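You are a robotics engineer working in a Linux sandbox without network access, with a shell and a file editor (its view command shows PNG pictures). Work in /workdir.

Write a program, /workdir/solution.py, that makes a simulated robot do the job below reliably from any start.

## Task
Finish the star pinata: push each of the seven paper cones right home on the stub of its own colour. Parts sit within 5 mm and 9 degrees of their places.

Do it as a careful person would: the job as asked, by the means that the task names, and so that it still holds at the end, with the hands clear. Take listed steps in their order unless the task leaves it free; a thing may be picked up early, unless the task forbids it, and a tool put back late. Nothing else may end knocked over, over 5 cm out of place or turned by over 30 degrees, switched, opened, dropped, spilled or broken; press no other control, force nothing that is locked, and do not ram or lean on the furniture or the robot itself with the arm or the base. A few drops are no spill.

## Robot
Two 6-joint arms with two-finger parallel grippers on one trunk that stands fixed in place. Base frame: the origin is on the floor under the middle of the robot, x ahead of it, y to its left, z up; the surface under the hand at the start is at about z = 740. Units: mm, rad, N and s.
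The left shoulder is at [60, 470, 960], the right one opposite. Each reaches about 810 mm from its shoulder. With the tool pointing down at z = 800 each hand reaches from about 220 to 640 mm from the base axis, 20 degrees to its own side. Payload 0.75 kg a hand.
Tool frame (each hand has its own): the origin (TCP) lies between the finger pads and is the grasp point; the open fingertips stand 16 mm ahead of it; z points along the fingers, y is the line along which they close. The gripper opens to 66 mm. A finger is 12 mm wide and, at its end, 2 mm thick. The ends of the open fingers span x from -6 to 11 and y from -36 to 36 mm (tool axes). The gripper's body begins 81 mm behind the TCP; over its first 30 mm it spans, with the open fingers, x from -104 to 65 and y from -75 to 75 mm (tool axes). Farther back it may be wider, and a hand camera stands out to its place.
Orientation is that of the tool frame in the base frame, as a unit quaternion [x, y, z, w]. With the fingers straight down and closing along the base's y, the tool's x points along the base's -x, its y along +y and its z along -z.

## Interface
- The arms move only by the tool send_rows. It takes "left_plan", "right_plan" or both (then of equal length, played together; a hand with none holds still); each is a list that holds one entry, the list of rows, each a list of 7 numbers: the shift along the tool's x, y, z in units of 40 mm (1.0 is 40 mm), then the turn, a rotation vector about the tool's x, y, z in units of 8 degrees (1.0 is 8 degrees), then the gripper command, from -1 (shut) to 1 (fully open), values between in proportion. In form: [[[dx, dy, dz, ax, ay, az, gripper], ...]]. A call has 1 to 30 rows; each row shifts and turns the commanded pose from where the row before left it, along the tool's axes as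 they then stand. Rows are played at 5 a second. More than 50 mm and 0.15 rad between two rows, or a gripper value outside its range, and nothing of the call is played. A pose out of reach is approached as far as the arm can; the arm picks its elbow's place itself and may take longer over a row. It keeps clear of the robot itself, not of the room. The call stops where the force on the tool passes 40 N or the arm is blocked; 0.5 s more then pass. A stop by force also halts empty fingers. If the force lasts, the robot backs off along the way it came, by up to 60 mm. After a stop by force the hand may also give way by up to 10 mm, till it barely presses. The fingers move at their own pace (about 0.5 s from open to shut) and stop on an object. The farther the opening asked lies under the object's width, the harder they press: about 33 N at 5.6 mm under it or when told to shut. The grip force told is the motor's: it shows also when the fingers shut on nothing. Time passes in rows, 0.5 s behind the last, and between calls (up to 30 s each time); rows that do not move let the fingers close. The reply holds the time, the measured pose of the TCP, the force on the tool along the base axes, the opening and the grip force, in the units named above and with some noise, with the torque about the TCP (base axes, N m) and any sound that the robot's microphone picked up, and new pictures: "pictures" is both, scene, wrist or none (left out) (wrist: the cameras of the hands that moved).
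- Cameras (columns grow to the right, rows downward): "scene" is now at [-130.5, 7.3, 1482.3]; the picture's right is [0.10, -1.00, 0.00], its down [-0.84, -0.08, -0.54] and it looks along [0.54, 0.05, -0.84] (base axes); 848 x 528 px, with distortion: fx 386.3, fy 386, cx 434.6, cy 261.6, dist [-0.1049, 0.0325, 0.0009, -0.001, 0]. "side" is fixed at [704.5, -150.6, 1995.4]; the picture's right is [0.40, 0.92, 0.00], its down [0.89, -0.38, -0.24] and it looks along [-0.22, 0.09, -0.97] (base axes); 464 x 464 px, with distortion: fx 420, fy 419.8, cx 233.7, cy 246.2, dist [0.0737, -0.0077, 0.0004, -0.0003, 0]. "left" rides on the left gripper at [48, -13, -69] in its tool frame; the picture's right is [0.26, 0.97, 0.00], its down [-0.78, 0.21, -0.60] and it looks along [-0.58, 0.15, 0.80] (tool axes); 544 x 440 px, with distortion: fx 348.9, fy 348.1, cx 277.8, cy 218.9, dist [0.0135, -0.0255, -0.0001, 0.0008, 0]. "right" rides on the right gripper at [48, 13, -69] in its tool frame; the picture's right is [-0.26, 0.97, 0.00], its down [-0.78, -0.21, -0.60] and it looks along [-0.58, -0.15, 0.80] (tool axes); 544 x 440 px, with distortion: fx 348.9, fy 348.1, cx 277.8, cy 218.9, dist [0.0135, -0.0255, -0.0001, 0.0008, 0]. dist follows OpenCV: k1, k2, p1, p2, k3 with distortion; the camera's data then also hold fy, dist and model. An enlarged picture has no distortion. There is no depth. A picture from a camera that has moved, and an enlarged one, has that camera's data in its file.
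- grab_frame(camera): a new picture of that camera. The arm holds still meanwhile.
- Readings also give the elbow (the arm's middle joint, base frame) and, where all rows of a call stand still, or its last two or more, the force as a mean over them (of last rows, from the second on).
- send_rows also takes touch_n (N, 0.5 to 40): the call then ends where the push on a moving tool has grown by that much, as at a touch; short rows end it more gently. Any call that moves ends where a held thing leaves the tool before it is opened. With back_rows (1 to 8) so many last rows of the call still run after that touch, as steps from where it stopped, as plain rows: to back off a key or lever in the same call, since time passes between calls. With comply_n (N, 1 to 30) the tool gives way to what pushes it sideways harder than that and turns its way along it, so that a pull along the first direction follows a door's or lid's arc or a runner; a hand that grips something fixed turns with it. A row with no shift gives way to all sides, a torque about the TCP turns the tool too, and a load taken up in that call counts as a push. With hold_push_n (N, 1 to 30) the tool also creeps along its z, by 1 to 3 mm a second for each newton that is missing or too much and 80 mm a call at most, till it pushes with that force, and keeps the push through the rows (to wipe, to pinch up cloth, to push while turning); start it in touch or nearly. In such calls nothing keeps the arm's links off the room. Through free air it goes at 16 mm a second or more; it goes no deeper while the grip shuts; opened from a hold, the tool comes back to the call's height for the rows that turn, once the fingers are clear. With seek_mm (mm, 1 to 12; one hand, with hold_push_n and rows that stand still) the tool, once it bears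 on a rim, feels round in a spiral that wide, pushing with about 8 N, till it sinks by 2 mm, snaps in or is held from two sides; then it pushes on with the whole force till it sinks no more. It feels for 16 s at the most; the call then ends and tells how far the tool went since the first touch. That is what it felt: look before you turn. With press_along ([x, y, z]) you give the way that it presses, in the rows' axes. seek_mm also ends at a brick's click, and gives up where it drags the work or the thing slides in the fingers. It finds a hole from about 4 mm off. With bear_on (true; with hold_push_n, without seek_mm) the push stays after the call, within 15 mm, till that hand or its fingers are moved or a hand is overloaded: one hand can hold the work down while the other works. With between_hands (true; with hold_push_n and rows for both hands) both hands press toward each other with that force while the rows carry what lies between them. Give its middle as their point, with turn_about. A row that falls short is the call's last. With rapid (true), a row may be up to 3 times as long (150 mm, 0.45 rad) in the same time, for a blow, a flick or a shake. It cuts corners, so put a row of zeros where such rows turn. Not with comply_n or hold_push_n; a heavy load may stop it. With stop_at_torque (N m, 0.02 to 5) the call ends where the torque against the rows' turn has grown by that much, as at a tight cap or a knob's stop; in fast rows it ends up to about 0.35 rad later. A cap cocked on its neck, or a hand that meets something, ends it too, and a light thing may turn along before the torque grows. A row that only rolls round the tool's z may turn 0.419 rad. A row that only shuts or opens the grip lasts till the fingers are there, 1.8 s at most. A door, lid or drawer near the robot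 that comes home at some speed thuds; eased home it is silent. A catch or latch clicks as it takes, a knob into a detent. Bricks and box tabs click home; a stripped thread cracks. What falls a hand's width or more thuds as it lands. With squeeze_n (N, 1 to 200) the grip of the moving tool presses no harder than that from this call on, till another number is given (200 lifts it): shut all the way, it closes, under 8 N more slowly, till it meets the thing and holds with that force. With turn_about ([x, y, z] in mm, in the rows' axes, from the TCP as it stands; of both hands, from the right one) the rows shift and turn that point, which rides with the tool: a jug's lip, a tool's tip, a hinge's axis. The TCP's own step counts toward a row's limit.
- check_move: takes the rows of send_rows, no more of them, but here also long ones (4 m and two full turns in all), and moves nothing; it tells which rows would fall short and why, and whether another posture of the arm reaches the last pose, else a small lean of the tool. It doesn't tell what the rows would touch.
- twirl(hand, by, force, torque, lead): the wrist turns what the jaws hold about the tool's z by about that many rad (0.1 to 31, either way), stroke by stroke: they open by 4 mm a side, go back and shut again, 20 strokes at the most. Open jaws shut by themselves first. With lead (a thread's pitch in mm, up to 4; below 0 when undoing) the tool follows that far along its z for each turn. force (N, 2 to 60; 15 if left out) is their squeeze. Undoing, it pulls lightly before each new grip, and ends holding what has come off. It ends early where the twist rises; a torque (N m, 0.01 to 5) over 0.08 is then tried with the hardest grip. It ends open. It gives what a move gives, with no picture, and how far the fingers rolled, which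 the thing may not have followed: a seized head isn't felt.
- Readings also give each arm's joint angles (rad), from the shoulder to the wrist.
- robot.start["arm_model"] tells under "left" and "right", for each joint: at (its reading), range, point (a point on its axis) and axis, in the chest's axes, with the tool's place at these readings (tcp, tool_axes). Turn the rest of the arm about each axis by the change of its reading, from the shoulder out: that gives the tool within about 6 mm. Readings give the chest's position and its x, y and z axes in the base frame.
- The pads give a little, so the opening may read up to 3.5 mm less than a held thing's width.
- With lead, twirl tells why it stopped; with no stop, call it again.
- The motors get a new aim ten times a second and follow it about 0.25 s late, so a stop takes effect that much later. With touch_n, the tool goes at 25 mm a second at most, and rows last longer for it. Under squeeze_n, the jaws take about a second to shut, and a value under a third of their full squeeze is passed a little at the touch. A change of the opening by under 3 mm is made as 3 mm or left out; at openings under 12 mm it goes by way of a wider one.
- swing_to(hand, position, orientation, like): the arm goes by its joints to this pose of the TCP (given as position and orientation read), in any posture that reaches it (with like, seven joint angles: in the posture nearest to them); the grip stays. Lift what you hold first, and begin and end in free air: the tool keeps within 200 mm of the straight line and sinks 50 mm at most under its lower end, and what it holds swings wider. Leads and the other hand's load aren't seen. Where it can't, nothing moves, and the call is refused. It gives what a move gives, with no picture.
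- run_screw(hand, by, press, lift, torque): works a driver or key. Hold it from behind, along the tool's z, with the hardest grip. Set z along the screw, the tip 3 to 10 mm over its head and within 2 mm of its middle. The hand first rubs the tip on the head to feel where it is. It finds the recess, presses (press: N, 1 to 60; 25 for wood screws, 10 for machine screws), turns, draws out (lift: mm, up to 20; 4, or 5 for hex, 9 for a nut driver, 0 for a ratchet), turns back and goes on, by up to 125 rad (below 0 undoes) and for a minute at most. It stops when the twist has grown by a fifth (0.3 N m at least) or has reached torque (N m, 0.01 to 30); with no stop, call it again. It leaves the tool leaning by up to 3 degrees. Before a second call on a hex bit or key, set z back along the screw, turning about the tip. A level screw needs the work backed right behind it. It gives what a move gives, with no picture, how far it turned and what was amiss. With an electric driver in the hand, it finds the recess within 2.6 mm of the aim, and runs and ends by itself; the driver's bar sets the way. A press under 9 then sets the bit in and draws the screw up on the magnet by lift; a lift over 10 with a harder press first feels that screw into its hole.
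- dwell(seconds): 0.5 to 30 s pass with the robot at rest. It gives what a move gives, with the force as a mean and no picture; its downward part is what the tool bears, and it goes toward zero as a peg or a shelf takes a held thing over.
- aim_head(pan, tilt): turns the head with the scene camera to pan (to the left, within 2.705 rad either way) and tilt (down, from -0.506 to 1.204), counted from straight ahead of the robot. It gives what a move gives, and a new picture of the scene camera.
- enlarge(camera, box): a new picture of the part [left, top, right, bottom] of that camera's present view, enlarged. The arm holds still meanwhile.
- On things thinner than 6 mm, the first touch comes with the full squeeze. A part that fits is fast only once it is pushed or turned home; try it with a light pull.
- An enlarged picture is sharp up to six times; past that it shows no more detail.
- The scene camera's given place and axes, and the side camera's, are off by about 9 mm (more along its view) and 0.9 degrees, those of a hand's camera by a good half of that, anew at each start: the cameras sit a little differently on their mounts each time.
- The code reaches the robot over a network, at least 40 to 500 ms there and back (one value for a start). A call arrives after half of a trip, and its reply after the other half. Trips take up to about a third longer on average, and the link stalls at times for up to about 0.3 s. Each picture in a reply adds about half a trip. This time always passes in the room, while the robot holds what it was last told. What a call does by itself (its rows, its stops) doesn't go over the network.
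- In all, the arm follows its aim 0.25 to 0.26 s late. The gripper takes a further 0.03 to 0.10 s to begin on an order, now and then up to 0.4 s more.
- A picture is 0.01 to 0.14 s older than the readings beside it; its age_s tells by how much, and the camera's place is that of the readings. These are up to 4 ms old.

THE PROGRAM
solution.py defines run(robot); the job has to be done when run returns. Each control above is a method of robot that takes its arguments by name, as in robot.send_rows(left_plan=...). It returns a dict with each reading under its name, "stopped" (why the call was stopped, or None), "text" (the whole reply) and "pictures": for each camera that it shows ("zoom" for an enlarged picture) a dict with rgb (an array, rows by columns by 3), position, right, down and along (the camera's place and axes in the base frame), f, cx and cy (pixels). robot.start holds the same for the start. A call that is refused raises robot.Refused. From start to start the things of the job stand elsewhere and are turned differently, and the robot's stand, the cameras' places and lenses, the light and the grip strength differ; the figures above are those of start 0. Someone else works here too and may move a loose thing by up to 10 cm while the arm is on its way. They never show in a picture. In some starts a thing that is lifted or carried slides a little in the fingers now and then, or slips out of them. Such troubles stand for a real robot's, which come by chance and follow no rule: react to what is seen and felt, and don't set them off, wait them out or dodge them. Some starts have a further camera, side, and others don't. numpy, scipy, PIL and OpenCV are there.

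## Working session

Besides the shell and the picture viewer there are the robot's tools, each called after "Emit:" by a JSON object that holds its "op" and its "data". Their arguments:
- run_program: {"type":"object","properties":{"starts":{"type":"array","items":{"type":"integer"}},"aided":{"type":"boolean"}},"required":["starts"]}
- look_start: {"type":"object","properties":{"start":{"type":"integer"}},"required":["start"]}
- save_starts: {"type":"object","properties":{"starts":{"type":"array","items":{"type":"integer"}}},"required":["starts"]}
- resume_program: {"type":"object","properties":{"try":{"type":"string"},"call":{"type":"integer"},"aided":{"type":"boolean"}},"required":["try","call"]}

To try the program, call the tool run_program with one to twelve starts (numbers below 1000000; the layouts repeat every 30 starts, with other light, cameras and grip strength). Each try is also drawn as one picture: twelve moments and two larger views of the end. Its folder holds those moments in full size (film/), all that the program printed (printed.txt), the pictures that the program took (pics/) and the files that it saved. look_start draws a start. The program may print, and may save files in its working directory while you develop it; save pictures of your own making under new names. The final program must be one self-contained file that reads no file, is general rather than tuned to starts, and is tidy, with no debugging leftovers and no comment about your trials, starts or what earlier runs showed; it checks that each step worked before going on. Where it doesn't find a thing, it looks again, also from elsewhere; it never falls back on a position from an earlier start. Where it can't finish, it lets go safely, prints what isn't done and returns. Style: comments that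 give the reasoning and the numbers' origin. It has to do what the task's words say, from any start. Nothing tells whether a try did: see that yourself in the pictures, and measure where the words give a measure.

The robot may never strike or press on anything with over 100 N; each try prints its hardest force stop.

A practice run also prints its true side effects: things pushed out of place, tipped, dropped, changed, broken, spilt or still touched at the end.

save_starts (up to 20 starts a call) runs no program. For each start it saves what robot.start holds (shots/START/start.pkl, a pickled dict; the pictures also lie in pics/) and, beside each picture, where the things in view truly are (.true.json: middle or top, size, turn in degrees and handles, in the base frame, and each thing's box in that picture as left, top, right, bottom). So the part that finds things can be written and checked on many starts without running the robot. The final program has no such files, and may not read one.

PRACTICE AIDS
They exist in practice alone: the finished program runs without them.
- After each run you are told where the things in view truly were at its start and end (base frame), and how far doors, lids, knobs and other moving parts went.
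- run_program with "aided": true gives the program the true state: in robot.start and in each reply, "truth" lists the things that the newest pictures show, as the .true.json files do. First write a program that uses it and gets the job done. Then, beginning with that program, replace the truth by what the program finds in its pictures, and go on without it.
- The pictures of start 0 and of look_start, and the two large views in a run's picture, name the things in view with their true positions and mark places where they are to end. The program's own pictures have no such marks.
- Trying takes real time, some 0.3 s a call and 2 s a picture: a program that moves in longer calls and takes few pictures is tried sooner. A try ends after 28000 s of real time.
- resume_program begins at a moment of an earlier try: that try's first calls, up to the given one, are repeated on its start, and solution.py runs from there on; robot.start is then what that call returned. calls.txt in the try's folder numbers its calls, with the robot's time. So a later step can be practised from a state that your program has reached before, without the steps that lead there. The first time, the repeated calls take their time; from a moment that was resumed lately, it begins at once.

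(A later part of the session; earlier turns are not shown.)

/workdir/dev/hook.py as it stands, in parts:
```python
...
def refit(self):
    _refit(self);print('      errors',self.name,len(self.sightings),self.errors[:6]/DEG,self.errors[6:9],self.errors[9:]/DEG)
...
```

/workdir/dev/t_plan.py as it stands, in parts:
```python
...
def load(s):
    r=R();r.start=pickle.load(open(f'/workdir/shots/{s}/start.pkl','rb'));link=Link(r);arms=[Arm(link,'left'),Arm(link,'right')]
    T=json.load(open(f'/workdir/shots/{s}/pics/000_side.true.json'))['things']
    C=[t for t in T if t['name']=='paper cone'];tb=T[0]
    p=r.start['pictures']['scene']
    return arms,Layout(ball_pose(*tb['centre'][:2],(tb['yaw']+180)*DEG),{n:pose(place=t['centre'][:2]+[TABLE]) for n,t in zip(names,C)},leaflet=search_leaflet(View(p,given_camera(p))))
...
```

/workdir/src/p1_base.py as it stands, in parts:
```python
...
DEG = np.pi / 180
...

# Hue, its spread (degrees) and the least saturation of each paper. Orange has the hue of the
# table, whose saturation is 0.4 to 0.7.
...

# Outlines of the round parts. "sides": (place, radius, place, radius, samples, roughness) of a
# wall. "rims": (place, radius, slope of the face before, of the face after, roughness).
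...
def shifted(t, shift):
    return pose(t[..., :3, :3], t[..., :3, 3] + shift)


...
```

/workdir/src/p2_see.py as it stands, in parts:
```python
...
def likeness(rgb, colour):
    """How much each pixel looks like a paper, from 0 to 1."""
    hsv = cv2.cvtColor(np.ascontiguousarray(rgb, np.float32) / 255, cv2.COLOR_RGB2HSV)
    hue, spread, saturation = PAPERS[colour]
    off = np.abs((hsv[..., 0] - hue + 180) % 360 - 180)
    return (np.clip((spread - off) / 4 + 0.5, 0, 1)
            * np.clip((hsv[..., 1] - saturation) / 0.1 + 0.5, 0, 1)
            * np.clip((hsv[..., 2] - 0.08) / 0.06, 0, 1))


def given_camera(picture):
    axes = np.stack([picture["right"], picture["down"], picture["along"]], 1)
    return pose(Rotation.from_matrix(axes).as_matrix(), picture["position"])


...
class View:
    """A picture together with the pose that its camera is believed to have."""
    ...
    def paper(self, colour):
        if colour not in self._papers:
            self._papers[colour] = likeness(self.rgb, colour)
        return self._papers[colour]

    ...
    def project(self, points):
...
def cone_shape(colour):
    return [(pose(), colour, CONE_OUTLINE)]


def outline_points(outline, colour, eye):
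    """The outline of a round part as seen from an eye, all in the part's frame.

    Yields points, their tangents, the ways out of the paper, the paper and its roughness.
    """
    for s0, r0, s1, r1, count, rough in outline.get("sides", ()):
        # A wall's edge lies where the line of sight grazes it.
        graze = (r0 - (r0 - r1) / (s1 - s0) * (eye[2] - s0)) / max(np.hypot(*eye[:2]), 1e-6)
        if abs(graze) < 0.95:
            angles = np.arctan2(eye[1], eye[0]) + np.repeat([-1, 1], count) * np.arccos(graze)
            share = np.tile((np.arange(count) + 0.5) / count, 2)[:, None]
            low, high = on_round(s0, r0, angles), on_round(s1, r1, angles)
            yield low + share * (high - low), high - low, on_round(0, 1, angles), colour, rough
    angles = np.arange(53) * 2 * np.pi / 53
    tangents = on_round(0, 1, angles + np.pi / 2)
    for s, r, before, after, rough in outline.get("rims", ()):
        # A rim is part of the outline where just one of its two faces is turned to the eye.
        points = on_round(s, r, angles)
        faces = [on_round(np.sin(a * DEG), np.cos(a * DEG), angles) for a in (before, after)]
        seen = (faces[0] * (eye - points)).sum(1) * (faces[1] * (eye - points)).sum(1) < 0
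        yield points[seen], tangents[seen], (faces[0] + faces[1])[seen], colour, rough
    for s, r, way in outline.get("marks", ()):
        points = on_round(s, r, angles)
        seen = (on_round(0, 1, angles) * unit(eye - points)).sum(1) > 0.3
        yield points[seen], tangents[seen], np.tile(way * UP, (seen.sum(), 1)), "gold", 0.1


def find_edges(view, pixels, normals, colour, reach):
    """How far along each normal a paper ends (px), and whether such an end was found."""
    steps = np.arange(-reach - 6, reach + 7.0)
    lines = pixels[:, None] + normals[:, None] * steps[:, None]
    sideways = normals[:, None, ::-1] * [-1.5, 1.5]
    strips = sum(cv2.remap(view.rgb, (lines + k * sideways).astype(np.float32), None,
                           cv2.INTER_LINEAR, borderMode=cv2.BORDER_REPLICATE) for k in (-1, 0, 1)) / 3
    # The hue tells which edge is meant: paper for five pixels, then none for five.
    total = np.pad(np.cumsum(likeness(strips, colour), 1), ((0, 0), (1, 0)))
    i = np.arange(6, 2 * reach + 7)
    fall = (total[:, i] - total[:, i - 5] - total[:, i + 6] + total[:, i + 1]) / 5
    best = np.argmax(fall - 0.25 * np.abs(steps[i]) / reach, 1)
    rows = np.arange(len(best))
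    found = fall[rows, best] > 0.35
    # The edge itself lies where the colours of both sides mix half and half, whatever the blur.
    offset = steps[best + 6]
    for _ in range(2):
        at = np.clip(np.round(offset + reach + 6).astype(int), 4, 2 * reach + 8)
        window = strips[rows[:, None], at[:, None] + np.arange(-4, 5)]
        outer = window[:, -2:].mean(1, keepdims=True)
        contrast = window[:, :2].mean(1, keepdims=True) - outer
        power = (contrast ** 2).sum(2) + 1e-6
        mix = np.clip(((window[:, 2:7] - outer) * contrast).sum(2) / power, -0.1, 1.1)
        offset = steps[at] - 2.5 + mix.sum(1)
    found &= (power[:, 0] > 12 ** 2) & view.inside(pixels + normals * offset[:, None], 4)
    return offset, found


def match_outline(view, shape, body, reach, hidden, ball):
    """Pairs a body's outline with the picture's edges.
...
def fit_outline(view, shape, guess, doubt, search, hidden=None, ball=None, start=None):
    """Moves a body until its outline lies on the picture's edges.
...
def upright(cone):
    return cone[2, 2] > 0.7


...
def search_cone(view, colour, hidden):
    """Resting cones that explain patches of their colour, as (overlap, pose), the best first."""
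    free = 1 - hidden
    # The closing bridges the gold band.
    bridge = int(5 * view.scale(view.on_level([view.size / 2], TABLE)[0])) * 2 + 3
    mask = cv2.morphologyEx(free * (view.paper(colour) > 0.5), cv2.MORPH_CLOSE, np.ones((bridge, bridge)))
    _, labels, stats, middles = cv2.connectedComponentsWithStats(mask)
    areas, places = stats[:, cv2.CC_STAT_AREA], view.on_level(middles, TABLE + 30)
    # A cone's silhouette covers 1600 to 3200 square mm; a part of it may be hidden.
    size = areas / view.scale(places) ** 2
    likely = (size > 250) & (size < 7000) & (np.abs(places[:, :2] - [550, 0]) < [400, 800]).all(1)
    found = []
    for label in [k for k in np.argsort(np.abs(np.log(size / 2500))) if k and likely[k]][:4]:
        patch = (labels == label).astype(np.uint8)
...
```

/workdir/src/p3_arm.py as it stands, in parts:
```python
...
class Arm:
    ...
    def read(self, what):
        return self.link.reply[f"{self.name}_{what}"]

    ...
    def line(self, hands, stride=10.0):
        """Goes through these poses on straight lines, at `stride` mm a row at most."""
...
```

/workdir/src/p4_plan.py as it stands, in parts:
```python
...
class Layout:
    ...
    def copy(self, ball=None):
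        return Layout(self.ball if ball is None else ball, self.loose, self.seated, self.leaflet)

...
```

```bash
cd /workdir && cat dev/t_see.py dev/t_plan.py dev/x4.py dev/mont.py; sed -n 1,30p dev/per0.py; ls runs; ls runs/* | tail -60
```

```text
import sys,pickle,json,time
exec(open('/workdir/src/p1_base.py').read()+open('/workdir/src/p2_see.py').read())
np.set_printoptions(precision=1,suppress=True,linewidth=200)
names='pink yellow green orange blue purple red'.split()
for s in range(0,30,2):
    st=pickle.load(open(f'/workdir/shots/{s}/start.pkl','rb'));T=json.load(open(f'/workdir/shots/{s}/pics/000_side.true.json'))['things']
    for cam in('scene','side'):
        p=st['pictures'][cam];v=View(p,given_camera(p));t0=time.time()
        B,sc=search_ball(v);t1=time.time();tb=T[0]
        B2,sh=fit_outline(v,ball_shape(),B,[20,20,20,2,2,10],15,ball='self')
        o=f"{s} {cam} ball {sc:.1f} {sh:.2f} {B2[:2,3]-tb['centre'][:2]} {np.degrees(wrap(yaw_of(B2)-np.radians(tb['yaw']+180))):.0f} |"
        C=[t for t in T if t['name']=='paper cone']
        for n,t in zip(names,C):
            c,ov=search_cone(v,n,B2)
            if c is not None:o+=f" {n[:2]} {ov:.2f}{'L' if c[2,2]<.5 else ''} {np.linalg.norm(c[:2,3]-t['centre'][:2]):.0f}"
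        L=search_leaflet(v) if cam=='scene' else None
        print(o,(L[0][:2,3],L[1][1].round()) if L else '',f'{t1-t0:.1f} {time.time()-t1:.1f}')
import sys,pickle,json,time,glob
exec(''.join(open(f).read() for f in sorted(glob.glob('/workdir/src/p[1-4]*.py'))))
np.set_printoptions(precision=0,suppress=True,linewidth=200)
names='pink yellow green orange blue purple red'.split()
class R: pass
def load(s):
    r=R();r.start=pickle.load(open(f'/workdir/shots/{s}/start.pkl','rb'));link=Link(r);arms=[Arm(link,'left'),Arm(link,'right')]
    T=json.load(open(f'/workdir/shots/{s}/pics/000_side.true.json'))['things']
    C=[t for t in T if t['name']=='paper cone'];tb=T[0]
    p=r.start['pictures']['scene']
    return arms,Layout(ball_pose(*tb['centre'][:2],(tb['yaw']+180)*DEG),{n:pose(place=t['centre'][:2]+[TABLE]) for n,t in zip(names,C)},leaflet=search_leaflet(View(p,given_camera(p))))
spots_of=table_spots
def simulate(arms,lay,spots,event=None):
    o=f'ball {lay.ball[:2,3]}';fresh=True
    for it in range(25):
        if event:o+=event(it,lay)
        if not lay.pending():break
        c,p=next_cone(arms,lay);tg=None
        if p is None or (fresh and (p.mark<GOOD or not lay.seated)):
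            tg=plan_ball(arms,lay,spots,False)
            if tg is None and p is None:
                c,take=plan_shift(arms,lay,spots)
                if take:
                    lv=plan_leave(take.arm,lay,c,take.grip,upright(lay.loose[c]),spots);lay.loose[c]=lv.frame;o+=f' <{c} {take.mark:.0f} {lv.mark:.0f} {lv.frame[:2,3]}>';continue
                tg=plan_ball(arms,lay,spots,True);o+='*'
            if tg is not None:
                o+=f' | {tg[:2,3]} {yaw_of(tg)/DEG:.0f} (';fresh=False
                for k in range(5):
                    st=plan_stroke(arms,lay,tg)
                    if st is None:o+='X';break
                    o+=st[0].arm.name[0];lay.ball=st[1][-1]
                    if len(st[1])==25:break
                o+=')';continue
        if p is None:
            o+=' STUCK '+str({c:round(plan_any_take(arms,lay,c).mark) for c in lay.pending()});break
        o+=f" {c[:2]}{p.arm.name[0].upper()}{p.mark:.0f}";del lay.loose[c];lay.seated[c]=along(SEAT);fresh=True
    else:o+=' LOOP'
    return o
if __name__=='__main__':
  for s in map(int,sys.argv[1:]):
    arms,lay=load(s);t0=time.time()
    print(s,simulate(arms,lay,spots_of(lay)),f'{time.time()-t0:.0f}s',flush=True)
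def run(robot):
    job=Job(robot);job.prepare();job.survey();a=job.arms[1];job.calibrate(a);link=job.link
    ball=job.layout.ball;az=np.arctan2(*(ball[:2,3]-a.shoulder[:2,3])[::-1])
    fr=pose(about(2,az),ball[:3,3]);g=BALL_GRIPS[1]
    J=nearest(a.postures(drawn_back(fr,1)@g),[0,0,1.5,0,1,0]);plan=Plan(0,a,fr,g,J)
    fr=job.reach(plan,None);print('gap',a.grip(0,squeeze_n=200))
    def rep(tag):
        a.look();t=truth(link,'pinata ball')[0]
        print(tag,'lag',twist(a.hand,a.frames(a.goal)[2])[:3],twist(a.hand,a.frames(a.goal)[2])[3:]/DEG,'F',a.read('wrist_force'),a.read('finger_gap'),t['centre'],t['yaw'],'tilt',t['tilt'],t['foot_top_z'])
    rep('start')
    for lift in (6,14):
        a.line([shifted(fr,lift*UP)@g],3);rep(f'lift{lift}')
        for name,d in (('out',fr[:3,0]),('side',-fr[:3,1])):
            for k in (30,60,90,60,30,0):
                a.line([shifted(fr,lift*UP+k*d)@g],6);rep(f'{name}{k}')
    for lift in (20,26,32,38,44,38,32,26,20,14,8,0):
        a.line([shifted(fr,lift*UP)@g],3);rep(f'lift{lift}')
    job.withdraw(a)
import sys,cv2,numpy as np
out,cols,w=sys.argv[1],int(sys.argv[2]),int(sys.argv[3])
ims=[]
for f in sys.argv[4:]:
    im=cv2.imread(f)
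    im=cv2.resize(im,(w,int(im.shape[0]*w/im.shape[1])),interpolation=cv2.INTER_AREA)
    cv2.putText(im,f.split('/')[-1][:-4],(3,14),0,0.45,(255,255,255),1);ims.append(im)
rows=[]
for i in range(0,len(ims),cols):
    g=ims[i:i+cols];h=max(x.shape[0] for x in g)
    r=np.zeros((h,w*cols,3),np.uint8)
    for k,x in enumerate(g): r[:x.shape[0],k*w:(k+1)*w]=x
    rows.append(r)
cv2.imwrite(out,np.vstack(rows))
from lib0 import *
import json
from scipy.optimize import least_squares
HUE={'red':(2,9,0.60),'orange':(22,9,0.76),'yellow':(46,12,0.62),'green':(118,35,0.35),'blue':(222,22,0.35),'purple':(285,27,0.33),'pink':(340,13,0.42),'gold':(39,12,0.45)}
RING=['orange','blue','purple','pink','yellow','green']
def load(f):
    p=json.load(open(f.replace('.png','.json')));p={k:(np.array(v,float) if isinstance(v,list) else v) for k,v in p.items()}
    p['rgb']=cv2.imread(f)[:,:,::-1].copy();return p
def member(rgb,c):
    hsv=cv2.cvtColor(np.ascontiguousarray(rgb,np.float32)/255,cv2.COLOR_RGB2HSV)
    h,w,s=HUE[c]
    dh=np.abs((hsv[...,0]-h+180)%360-180)
    return np.clip((w-dh)/4+.5,0,1)*np.clip((hsv[...,1]-s)/.1+.5,0,1)*np.clip((hsv[...,2]-.09)/.06,0,1)
class View:
    def __init__(s,p):
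        s.rgb=p['rgb'].astype(np.float32);s.T=mk(Rot.from_matrix(np.c_[p['right'],p['down'],p['along']]).as_matrix(),p['position'])
        s.f=np.array([p['f'],p.get('fy',p['f'])]);s.c=np.array([p['cx'],p['cy']]);s.k=p.get('dist',np.zeros(5))
    def px(s,X,T=None):
        T=s.T if T is None else T
        c=(X-T[:3,3])@T[:3,:3];x=c[...,0]/c[...,2];y=c[...,1]/c[...,2];r=x*x+y*y;k=s.k
        g=1+k[0]*r+k[1]*r*r
        return np.stack([x*g+2*k[2]*x*y+k[3]*(r+2*x*x),y*g+k[2]*(r+2*y*y)+2*k[3]*x*y],-1)*s.f+s.c
def frame(a):
    a=unit(a);x=unit(np.cross(a,[0.3,1,0.01]));return np.c_[x,np.cross(a,x),a]
def edges(v,u,n,col,R,flip=False):
    t=np.arange(-R-6,R+7.);tn=np.c_[-n[:,1],n[:,0]]
    P=0
    for o in(-1.5,0,1.5):
        g=(u[:,None]+n[:,None]*t[None,:,None]+o*tn[:,None]).astype(np.float32)
        P=P+cv2.remap(v.rgb,g[...,0],g[...,1],cv2.INTER_LINEAR,borderMode=cv2.BORDER_REPLICATE)/3
002_start1
004_start3
005_start3
006_start2
007_start3
007_start7
008_start0
009_start0
010_start0
011_start3
012_start3
013_start3
014_start3
015_start3
v413_yellow.jpg
v416_yellow.jpg
v431_yellow.jpg
v434_yellow.jpg
v449_yellow.jpg
v452_yellow.jpg
v467_yellow.jpg
v470_yellow.jpg
v485_yellow.jpg
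v488_yellow.jpg
v503_yellow.jpg
v506_yellow.jpg
v521_yellow.jpg
v524_yellow.jpg
v539_yellow.jpg
v542_yellow.jpg
v557_yellow.jpg
v560_yellow.jpg
v575_yellow.jpg
v578_yellow.jpg
v593_yellow.jpg
v596_yellow.jpg
v611_yellow.jpg
v615_yellow.jpg
v630_yellow.jpg
v633_yellow.jpg
v648_yellow.jpg
v651_yellow.jpg
v666_yellow.jpg
v669_yellow.jpg
v684_yellow.jpg
v687_yellow.jpg
v702_yellow.jpg
v705_yellow.jpg
v720_yellow.jpg
v724_yellow.jpg
v739_yellow.jpg
v742_yellow.jpg
v757_yellow.jpg
v760_yellow.jpg
v775_yellow.jpg
v778_yellow.jpg
v793_yellow.jpg
v796_yellow.jpg
v811_yellow.jpg
v814_yellow.jpg

runs/015_start3:
calls.txt
film
film.png
pics
printed.txt
solution.py
v017_ball.jpg
v019_ball.jpg
v021_ball.jpg
v023_ball.jpg
v027_ball.jpg
v029_ball.jpg
```

```bash
cd /workdir && python3 dev/mont.py /tmp/m.jpg 6 330 $(for s in $(seq 0 29); do echo shots/$s/pics/000_left.png; done) && python3 dev/mont.py /tmp/m2.jpg 4 480 $(ls runs/014_start3/v*.jpg | head -16)
```

```text
(no output)
```

View /tmp/m.jpg

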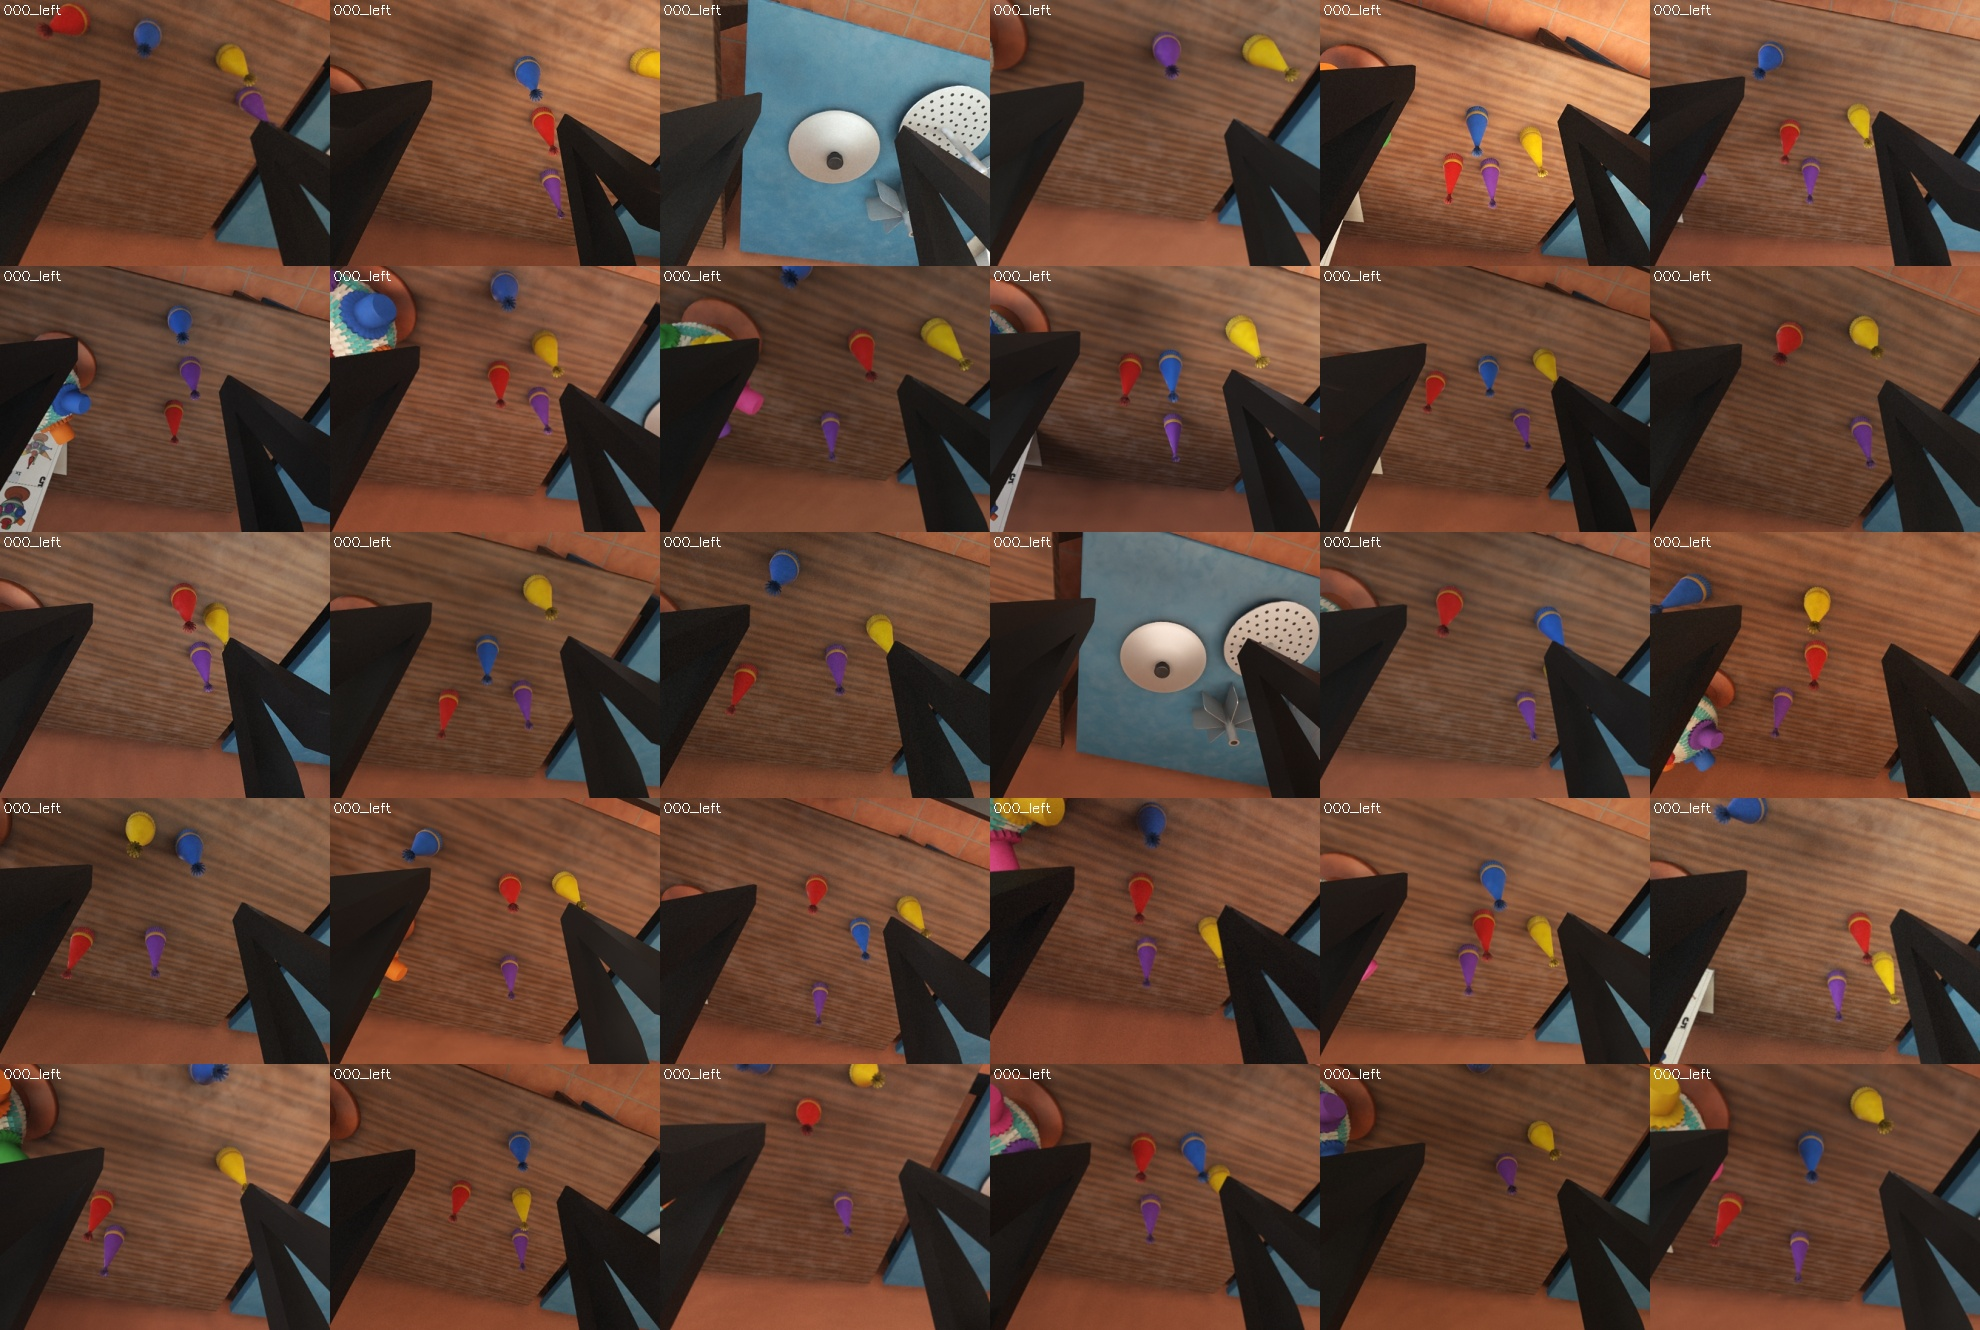

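View /tmp/m2.jpg

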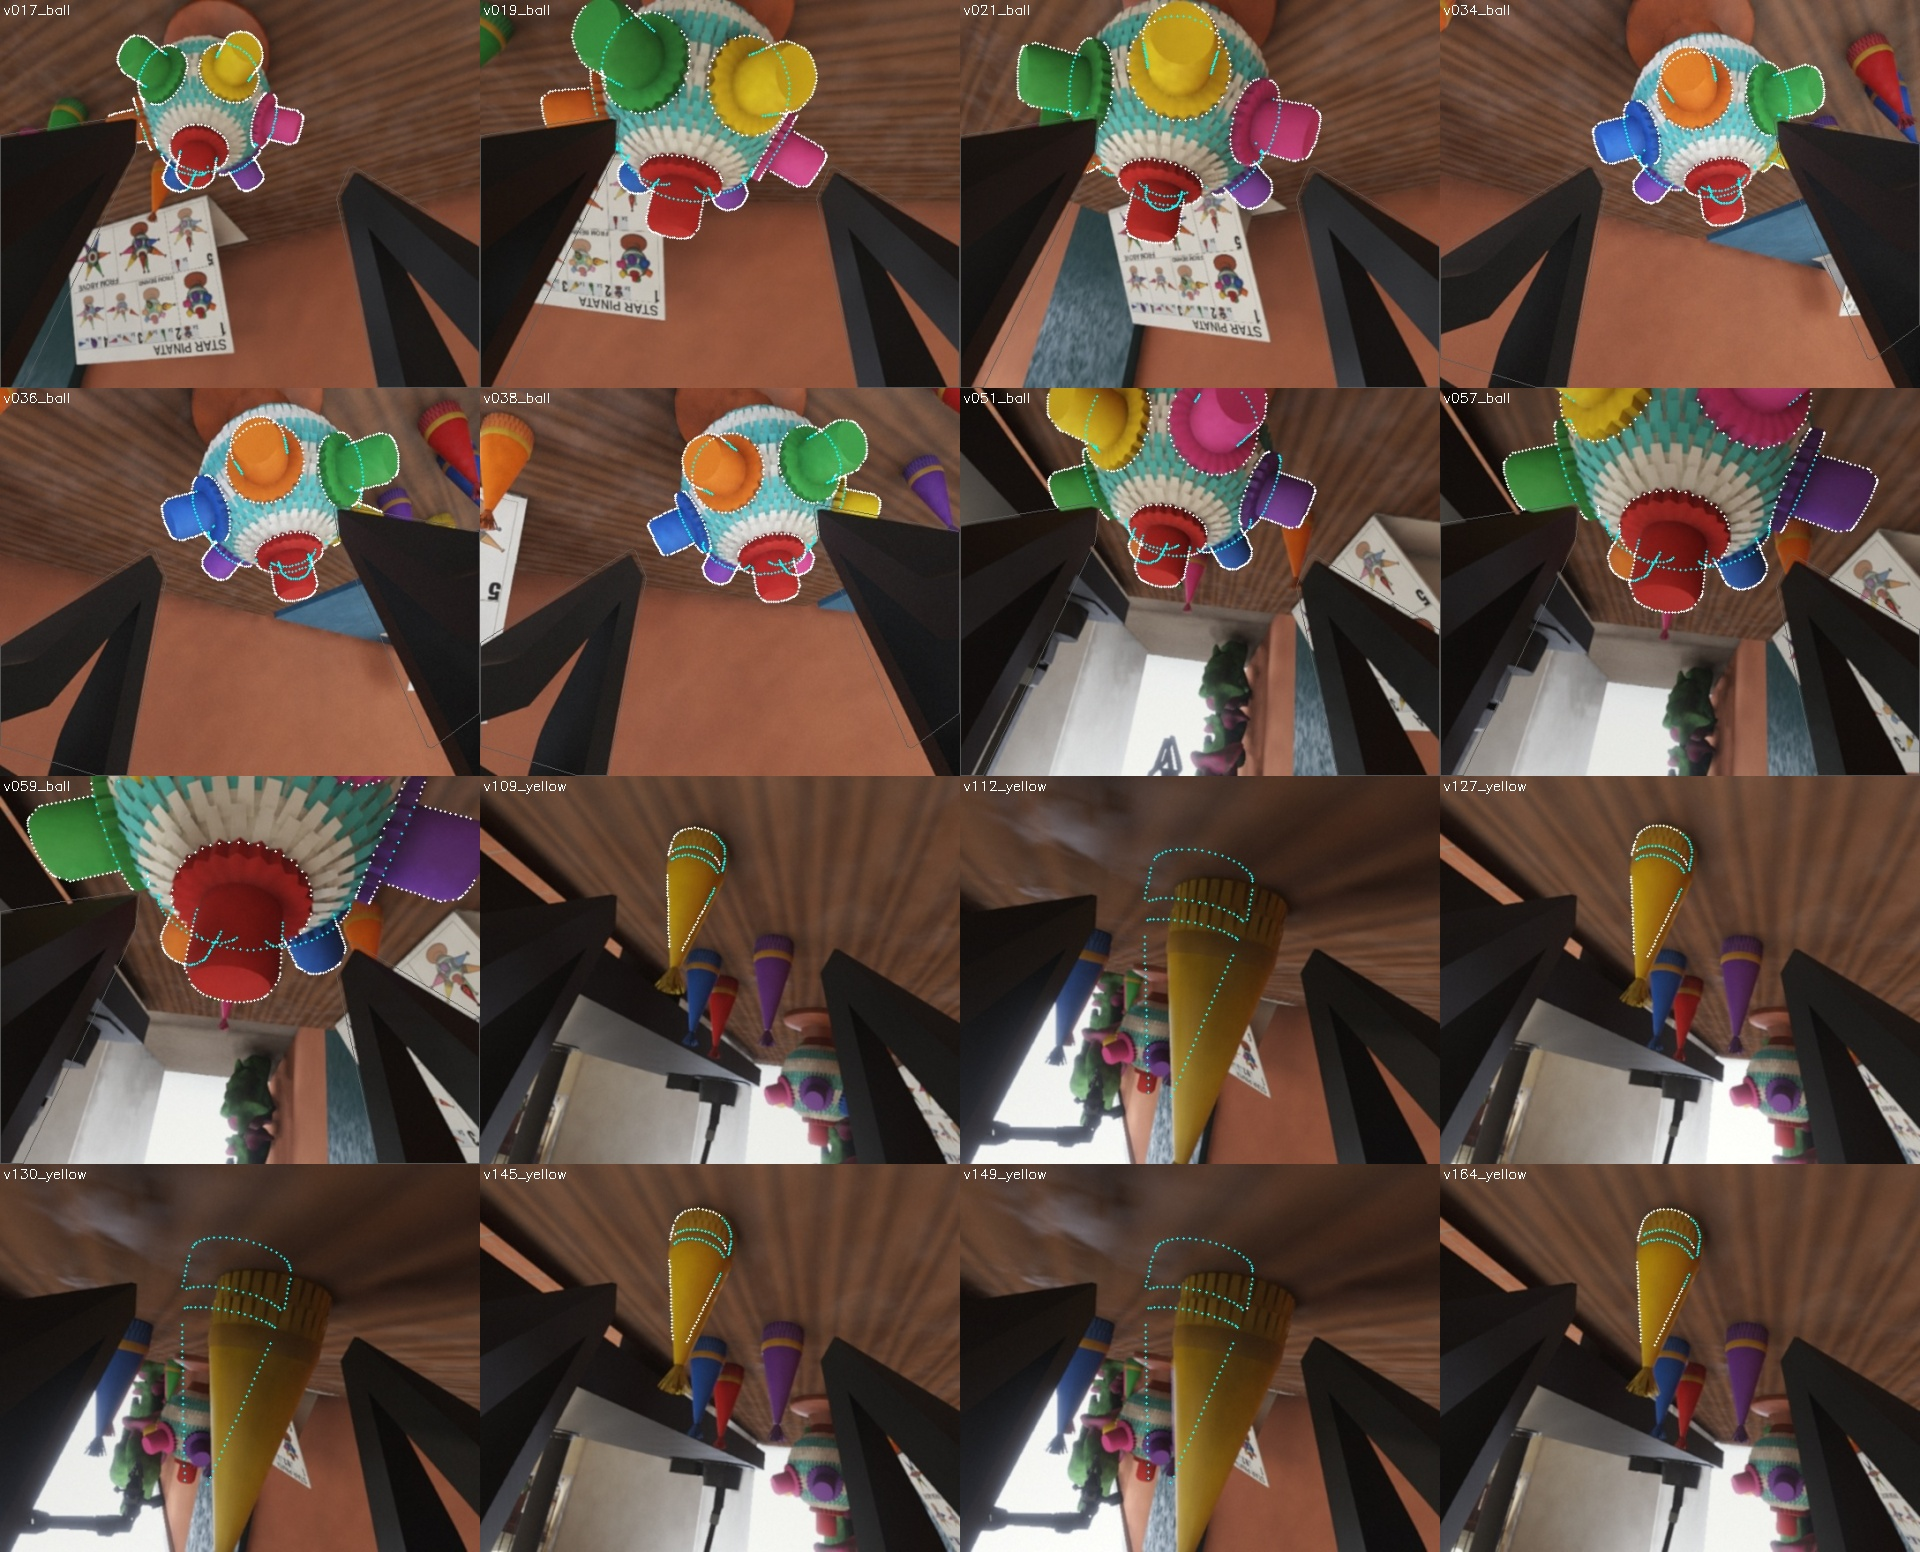

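```bash
cd /workdir && cat > /tmp/hs.py <<'E'
import sys,pickle,json
exec(open('/workdir/src/p1_base.py').read()+open('/workdir/src/p2_see.py').read())
names='pink yellow green orange blue purple red'.split()
# hue/sat scatter of table and papers over all starts, scene + hand cams
W=np.zeros((500,1440,3),np.float32)
from collections import defaultdict
H=np.zeros((100,360))
for s in range(30):
    st=pickle.load(open(f'/workdir/shots/{s}/start.pkl','rb'))
    for cam in('scene','left','right'):
        rgb=cv2.blur(st['pictures'][cam]['rgb'].astype(np.float32),(3,3))
        hsv=cv2.cvtColor(rgb/255,cv2.COLOR_RGB2HSV).reshape(-1,3);hsv=hsv[hsv[:,2]>.15]
        H+=np.histogram2d(hsv[:,1],(hsv[:,0]+100)%360,bins=[100,360],range=[[0,1],[0,360]])[0]
im=cv2.applyColorMap((np.log10(H+1)/np.log10(H.max())*255).astype(np.uint8)[::-1],cv2.COLORMAP_TURBO)
im=cv2.resize(im,None,fx=5,fy=7,interpolation=cv2.INTER_NEAREST)
for h in range(0,360,10):
    x=((h+100)%360)*5;cv2.line(im,(x,0),(x,12),(255,255,255));cv2.putText(im,str(h),(x-8,26),0,.4,(255,255,255))
for s in range(1,10):
    y=700-s*70;cv2.line(im,(0,y),(1800,y),(120,120,120));cv2.putText(im,str(s/10),(0,y),0,.4,(255,255,255))
cv2.imwrite('/tmp/hs.png',im)
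E
python3 /tmp/hs.py
```

```text
(no output)
```

View /tmp/hs.png

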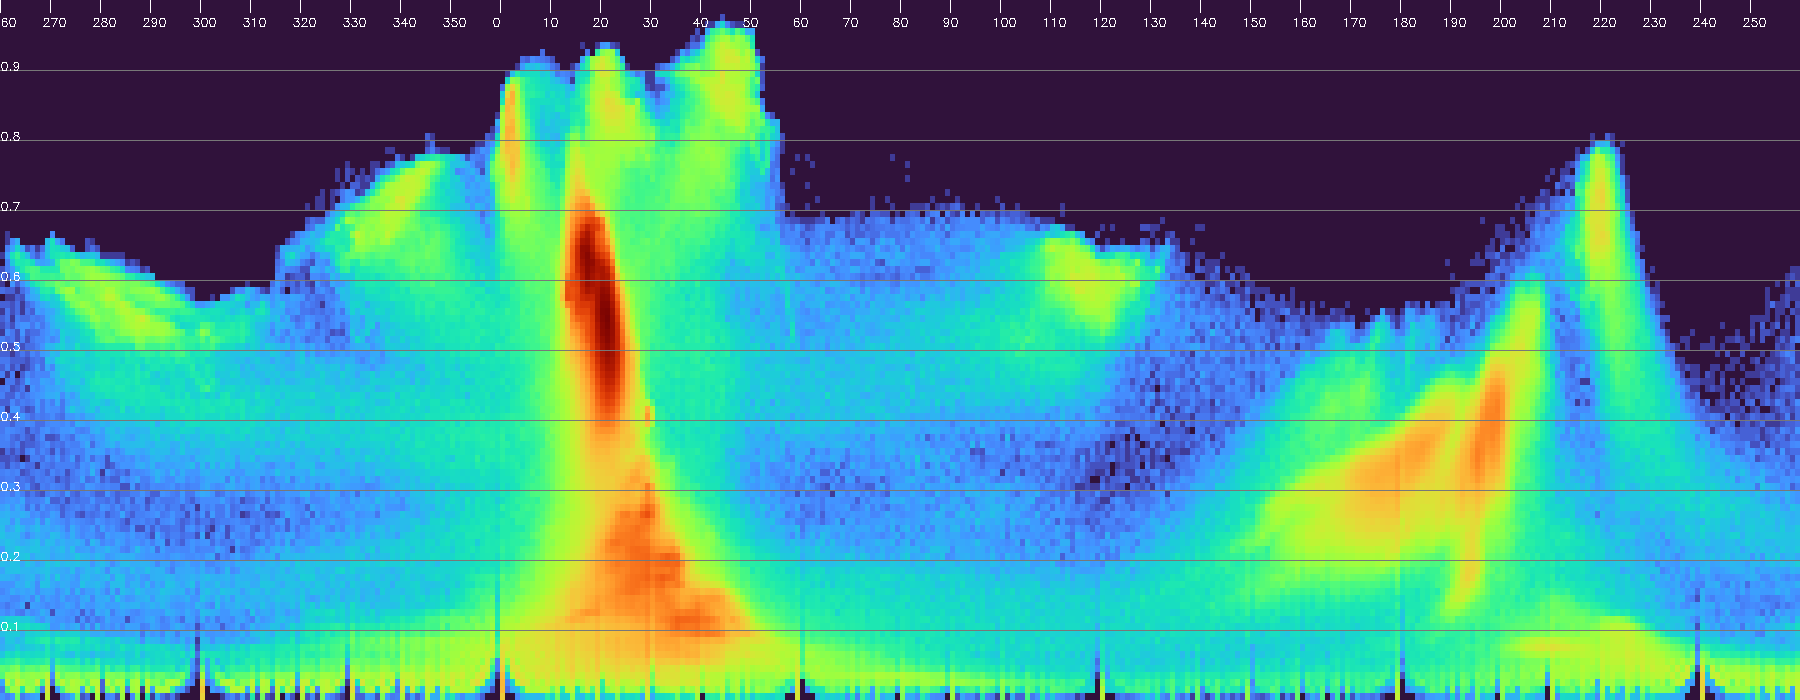

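```bash
cd /workdir && python3 - <<'E'
import re
def sub(f,a,b,cnt=1):
    s=open(f).read();assert s.count(a)>=1,(f,a);open(f,'w').write(s.replace(a,b) if cnt==0 else s.replace(a,b,cnt))
f='src/p1_base.py';s=open(f).read()
i=s.index('# Hue, its spread');j=s.index('# Outlines of the round')
s=s[:i]+'''# For each paper: the hues (degrees) over which its likeness rises and falls again, and the
# saturations over which it rises. Red, orange and yellow have long slopes, since in the shade they
# come close to the table's brown (hue 14 to 26, saturation 0.4 to 0.75).
PAPERS = {"red": (-12, -4, 7, 14, 0.4, 0.7), "orange": (10, 17, 28, 36, 0.55, 0.85),
          "yellow": (21, 36, 55, 70, 0.45, 0.75), "green": (70, 90, 140, 155, 0.25, 0.45),
          "blue": (203, 212, 238, 250, 0.25, 0.5), "purple": (248, 260, 305, 320, 0.25, 0.45),
          "pink": (314, 326, 350, 360, 0.3, 0.55), "gold": (20, 36, 52, 62, 0.35, 0.55)}

'''+s[j:]
open(f,'w').write(s)
f='src/p2_see.py'
sub(f,'''    hue, spread, saturation = PAPERS[colour]
    off = np.abs((hsv[..., 0] - hue + 180) % 360 - 180)
    return (np.clip((spread - off) / 4 + 0.5, 0, 1)
            * np.clip((hsv[..., 1] - saturation) / 0.1 + 0.5, 0, 1)
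            * np.clip((hsv[..., 2] - 0.08) / 0.06, 0, 1))
''','''    hues, saturations = PAPERS[colour][:4], PAPERS[colour][4:]
    return (np.interp(hsv[..., 0], hues, [0, 1, 1, 0], period=360)
            * np.interp(hsv[..., 1], saturations, [0, 1]) * np.interp(hsv[..., 2], [0.06, 0.12], [0, 1]))
''')
sub(f,'''    for s, r, way in outline.get("marks", ()):
''','''    # On yellow paper the gold band hardly shows.
    for s, r, way in outline.get("marks", ()) if colour != "yellow" else ():
''')
sub(f,'''    best = np.argmax(fall - 0.25 * np.abs(steps[i]) / reach, 1)
    rows = np.arange(len(best))
    found = fall[rows, best] > 0.35
''','''    best = np.argmax(np.minimum(fall, 0.4) + 0.2 * fall - 0.12 * np.abs(steps[i]) / reach, 1)
    rows = np.arange(len(best))
    found = fall[rows, best] > 0.16
''')
sub(f,'(view.paper(colour) > 0.5)','(view.paper(colour) > 0.65)')
sub(f,'found &= (power[:, 0] > 12 ** 2)','found &= (power[:, 0] > 8 ** 2)')
E
cat > dev/refit.py <<'E'
import sys,pickle,json,glob
exec(open('/workdir/src/p1_base.py').read()+open('/workdir/src/p2_see.py').read())
np.set_printoptions(precision=1,suppress=True,linewidth=200)
def loadpic(f):
    p=json.load(open(f.replace('.png','.json')));p['rgb']=cv2.imread(f)[:,:,::-1].copy();return p
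def draw(view,shape,body,hidden=None,ball=None,text=''):
    im=np.ascontiguousarray(view.rgb[:,:,::-1]).astype(np.uint8)
    P,N,o,f,n=match_outline(view,shape,body,4,hidden,ball)
    for u,ok,oo,nn in zip(view.project(P),f,o,n):
        cv2.circle(im,tuple(int(x) for x in np.round(u)),1,(255,255,255) if ok and abs(oo)<2.5*nn else (255,255,0),-1)
    cv2.putText(im,text,(3,im.shape[0]-8),0,.6,(0,255,0),2)
    return im
E
ls runs/014_start3/pics | sed -n 1,400p | grep -v json | tr '\n' ' ' | head -c 2500; grep -n "see_cone" runs/014_start3/printed.txt | head
```

```text
000_left.png 000_right.png 000_scene.png 000_side.png 004_left.png 005_right.png 006_scene.png 007_scene.png 008_zoom.png 009_zoom.png 010_zoom.png 011_zoom.png 012_zoom.png 013_zoom.png 014_zoom.png 015_zoom.png 016_scene.png 018_left.png 021_left.png 024_left.png 027_scene.png 028_zoom.png 029_zoom.png 030_zoom.png 031_zoom.png 032_zoom.png 033_zoom.png 034_zoom.png 035_zoom.png 036_scene.png 038_right.png 041_right.png 044_right.png 047_scene.png 048_zoom.png 049_zoom.png 050_zoom.png 051_zoom.png 052_zoom.png 053_zoom.png 054_zoom.png 055_zoom.png 056_scene.png 059_left.png 066_left.png 068_left.png 100_scene.png 101_zoom.png 102_zoom.png 103_zoom.png 104_zoom.png 105_zoom.png 106_zoom.png 107_zoom.png 108_zoom.png 109_scene.png 114_scene.png 115_zoom.png 116_zoom.png 117_zoom.png 118_zoom.png 119_zoom.png 120_zoom.png 121_zoom.png 122_zoom.png 123_scene.png 127_left.png 130_left.png 134_scene.png 135_zoom.png 136_zoom.png 137_zoom.png 138_zoom.png 139_zoom.png 140_zoom.png 141_zoom.png 142_zoom.png 143_scene.png 146_left.png 150_left.png 154_scene.png 155_zoom.png 156_zoom.png 157_zoom.png 158_zoom.png 159_zoom.png 160_zoom.png 161_zoom.png 162_zoom.png 163_scene.png 166_left.png 171_left.png 175_scene.png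 176_zoom.png 177_zoom.png 178_zoom.png 179_zoom.png 180_zoom.png 181_zoom.png 182_zoom.png 183_zoom.png 184_scene.png 187_left.png 191_left.png 194_scene.png 195_zoom.png 196_zoom.png 197_zoom.png 198_zoom.png 199_zoom.png 200_zoom.png 201_zoom.png 202_zoom.png 203_scene.png 206_left.png 210_left.png 213_scene.png 214_zoom.png 215_zoom.png 216_zoom.png 217_zoom.png 218_zoom.png 219_zoom.png 220_zoom.png 221_zoom.png 222_scene.png 225_left.png 228_left.png 232_scene.png 233_zoom.png 234_zoom.png 235_zoom.png 236_zoom.png 237_zoom.png 238_zoom.png 239_zoom.png 240_zoom.png 241_scene.png 244_left.png 247_left.png 251_scene.png 252_zoom.png 253_zoom.png 254_zoom.png 255_zoom.png 256_zoom.png 257_zoom.png 258_zoom.png 259_zoom.png 260_scene.png 263_left.png 266_left.png 270_scene.png 271_zoom.png 272_zoom.png 273_zoom.png 274_zoom.png 275_zoom.png 276_zoom.png 277_zoom.png 278_zoom.png 279_scene.png 282_left.png 285_left.png 289_scene.png 290_zoom.png 291_zoom.png 292_zoom.png 293_zoom.png 294_zoom.png 295_zoom.png 296_zoom.png 297_zoom.png 298_scene.png 301_left.png 304_left.png 308_scene.png 309_zoom.png 310_zoom.png 311_zoom.png 312_zoom.png 313_zoom.png 314_zoom.png 315_zoom.png 316_zoom.png 317_scene.png 320_left.png 323_left.png 328_scene.png 329_z45:c109 t156 see_cone yellow 0.45 [-12.9 -14.5 -12.7] [-1.3  0.2 -0. ]
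47:c112 t162 see_cone yellow 0.00 [0. 0. 0.] [0. 0. 0.]
53:c127 t186 see_cone yellow 0.45 [-2.8 -6.6 -6.5] [ 0.2  0.  -0. ]
55:c130 t192 see_cone yellow 0.00 [0. 0. 0.] [0. 0. 0.]
61:c145 t216 see_cone yellow 0.45 [-2.  -3.6 -3.7] [-0.1  0.4  0. ]
63:c149 t222 see_cone yellow 0.00 [0. 0. 0.] [0. 0. 0.]
69:c164 t246 see_cone yellow 0.47 [ 0.6 -1.4 -1.4] [0.2 0.  0. ]
71:c167 t252 see_cone yellow 0.00 [0. 0. 0.] [0. 0. 0.]
77:c182 t276 see_cone yellow 0.43 [-1.3 -3.6 -3.5] [0.4 0.  0. ]
79:c185 t282 see_cone yellow 0.00 [0. 0. 0.] [0. 0. 0.]
```

```bash
cd /workdir && cat > /tmp/t1.py <<'E'
exec(open('/workdir/dev/refit.py').read())
ims=[]
for n in (127,130,146,150):
    p=loadpic(f'/workdir/runs/014_start3/pics/{n}_left.png');v=View(p,given_camera(p))
    hid=np.zeros(v.rgb.shape[:2],np.uint8)
    for col in ('yellow','purple'):
        opts=search_cone(v,col,hid)
        opts=[o for o in opts if upright(o[1])]
        if not opts:print(n,col,'none');continue
        g=opts[0][1]
        for off in ([0,0,0],[6,-6,3]):
            c,sh=fit_outline(v,cone_shape(col),shifted(g,off),[9,9,9,3,3,3],13)
            print(n,col,f'{sh:.2f}',c[:3,3],c[:2,2]/DEG)
        ims.append(draw(v,cone_shape(col),c,text=f'{sh:.2f}'))
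while len(ims)%4:ims.append(ims[0]*0)
cv2.imwrite('/tmp/m.jpg',np.vstack([np.hstack(ims[i:i+4]) for i in range(0,len(ims),4)]))
E
python3 /tmp/t1.py
```

```text
127 yellow 1.00 [328.8 445.4 750.8] [-1.3 -0.4]
127 yellow 1.00 [328.8 445.4 750.8] [-1.2 -0.3]
127 purple 0.63 [349.9 212.2 742.8] [-0.7 -2.6]
127 purple 0.63 [349.8 211.7 742.7] [-0.7 -2.4]
130 yellow none
130 purple none
146 yellow 0.94 [329.4 445.9 750.8] [-1.1  0.1]
146 yellow 0.94 [329.4 445.9 750.8] [-1.1  0.2]
146 purple 0.63 [352.6 212.3 746.2] [-0.1 -1.8]
146 purple 0.63 [352.5 211.7 746. ] [-0.1 -1.6]
150 yellow none
150 purple none
```

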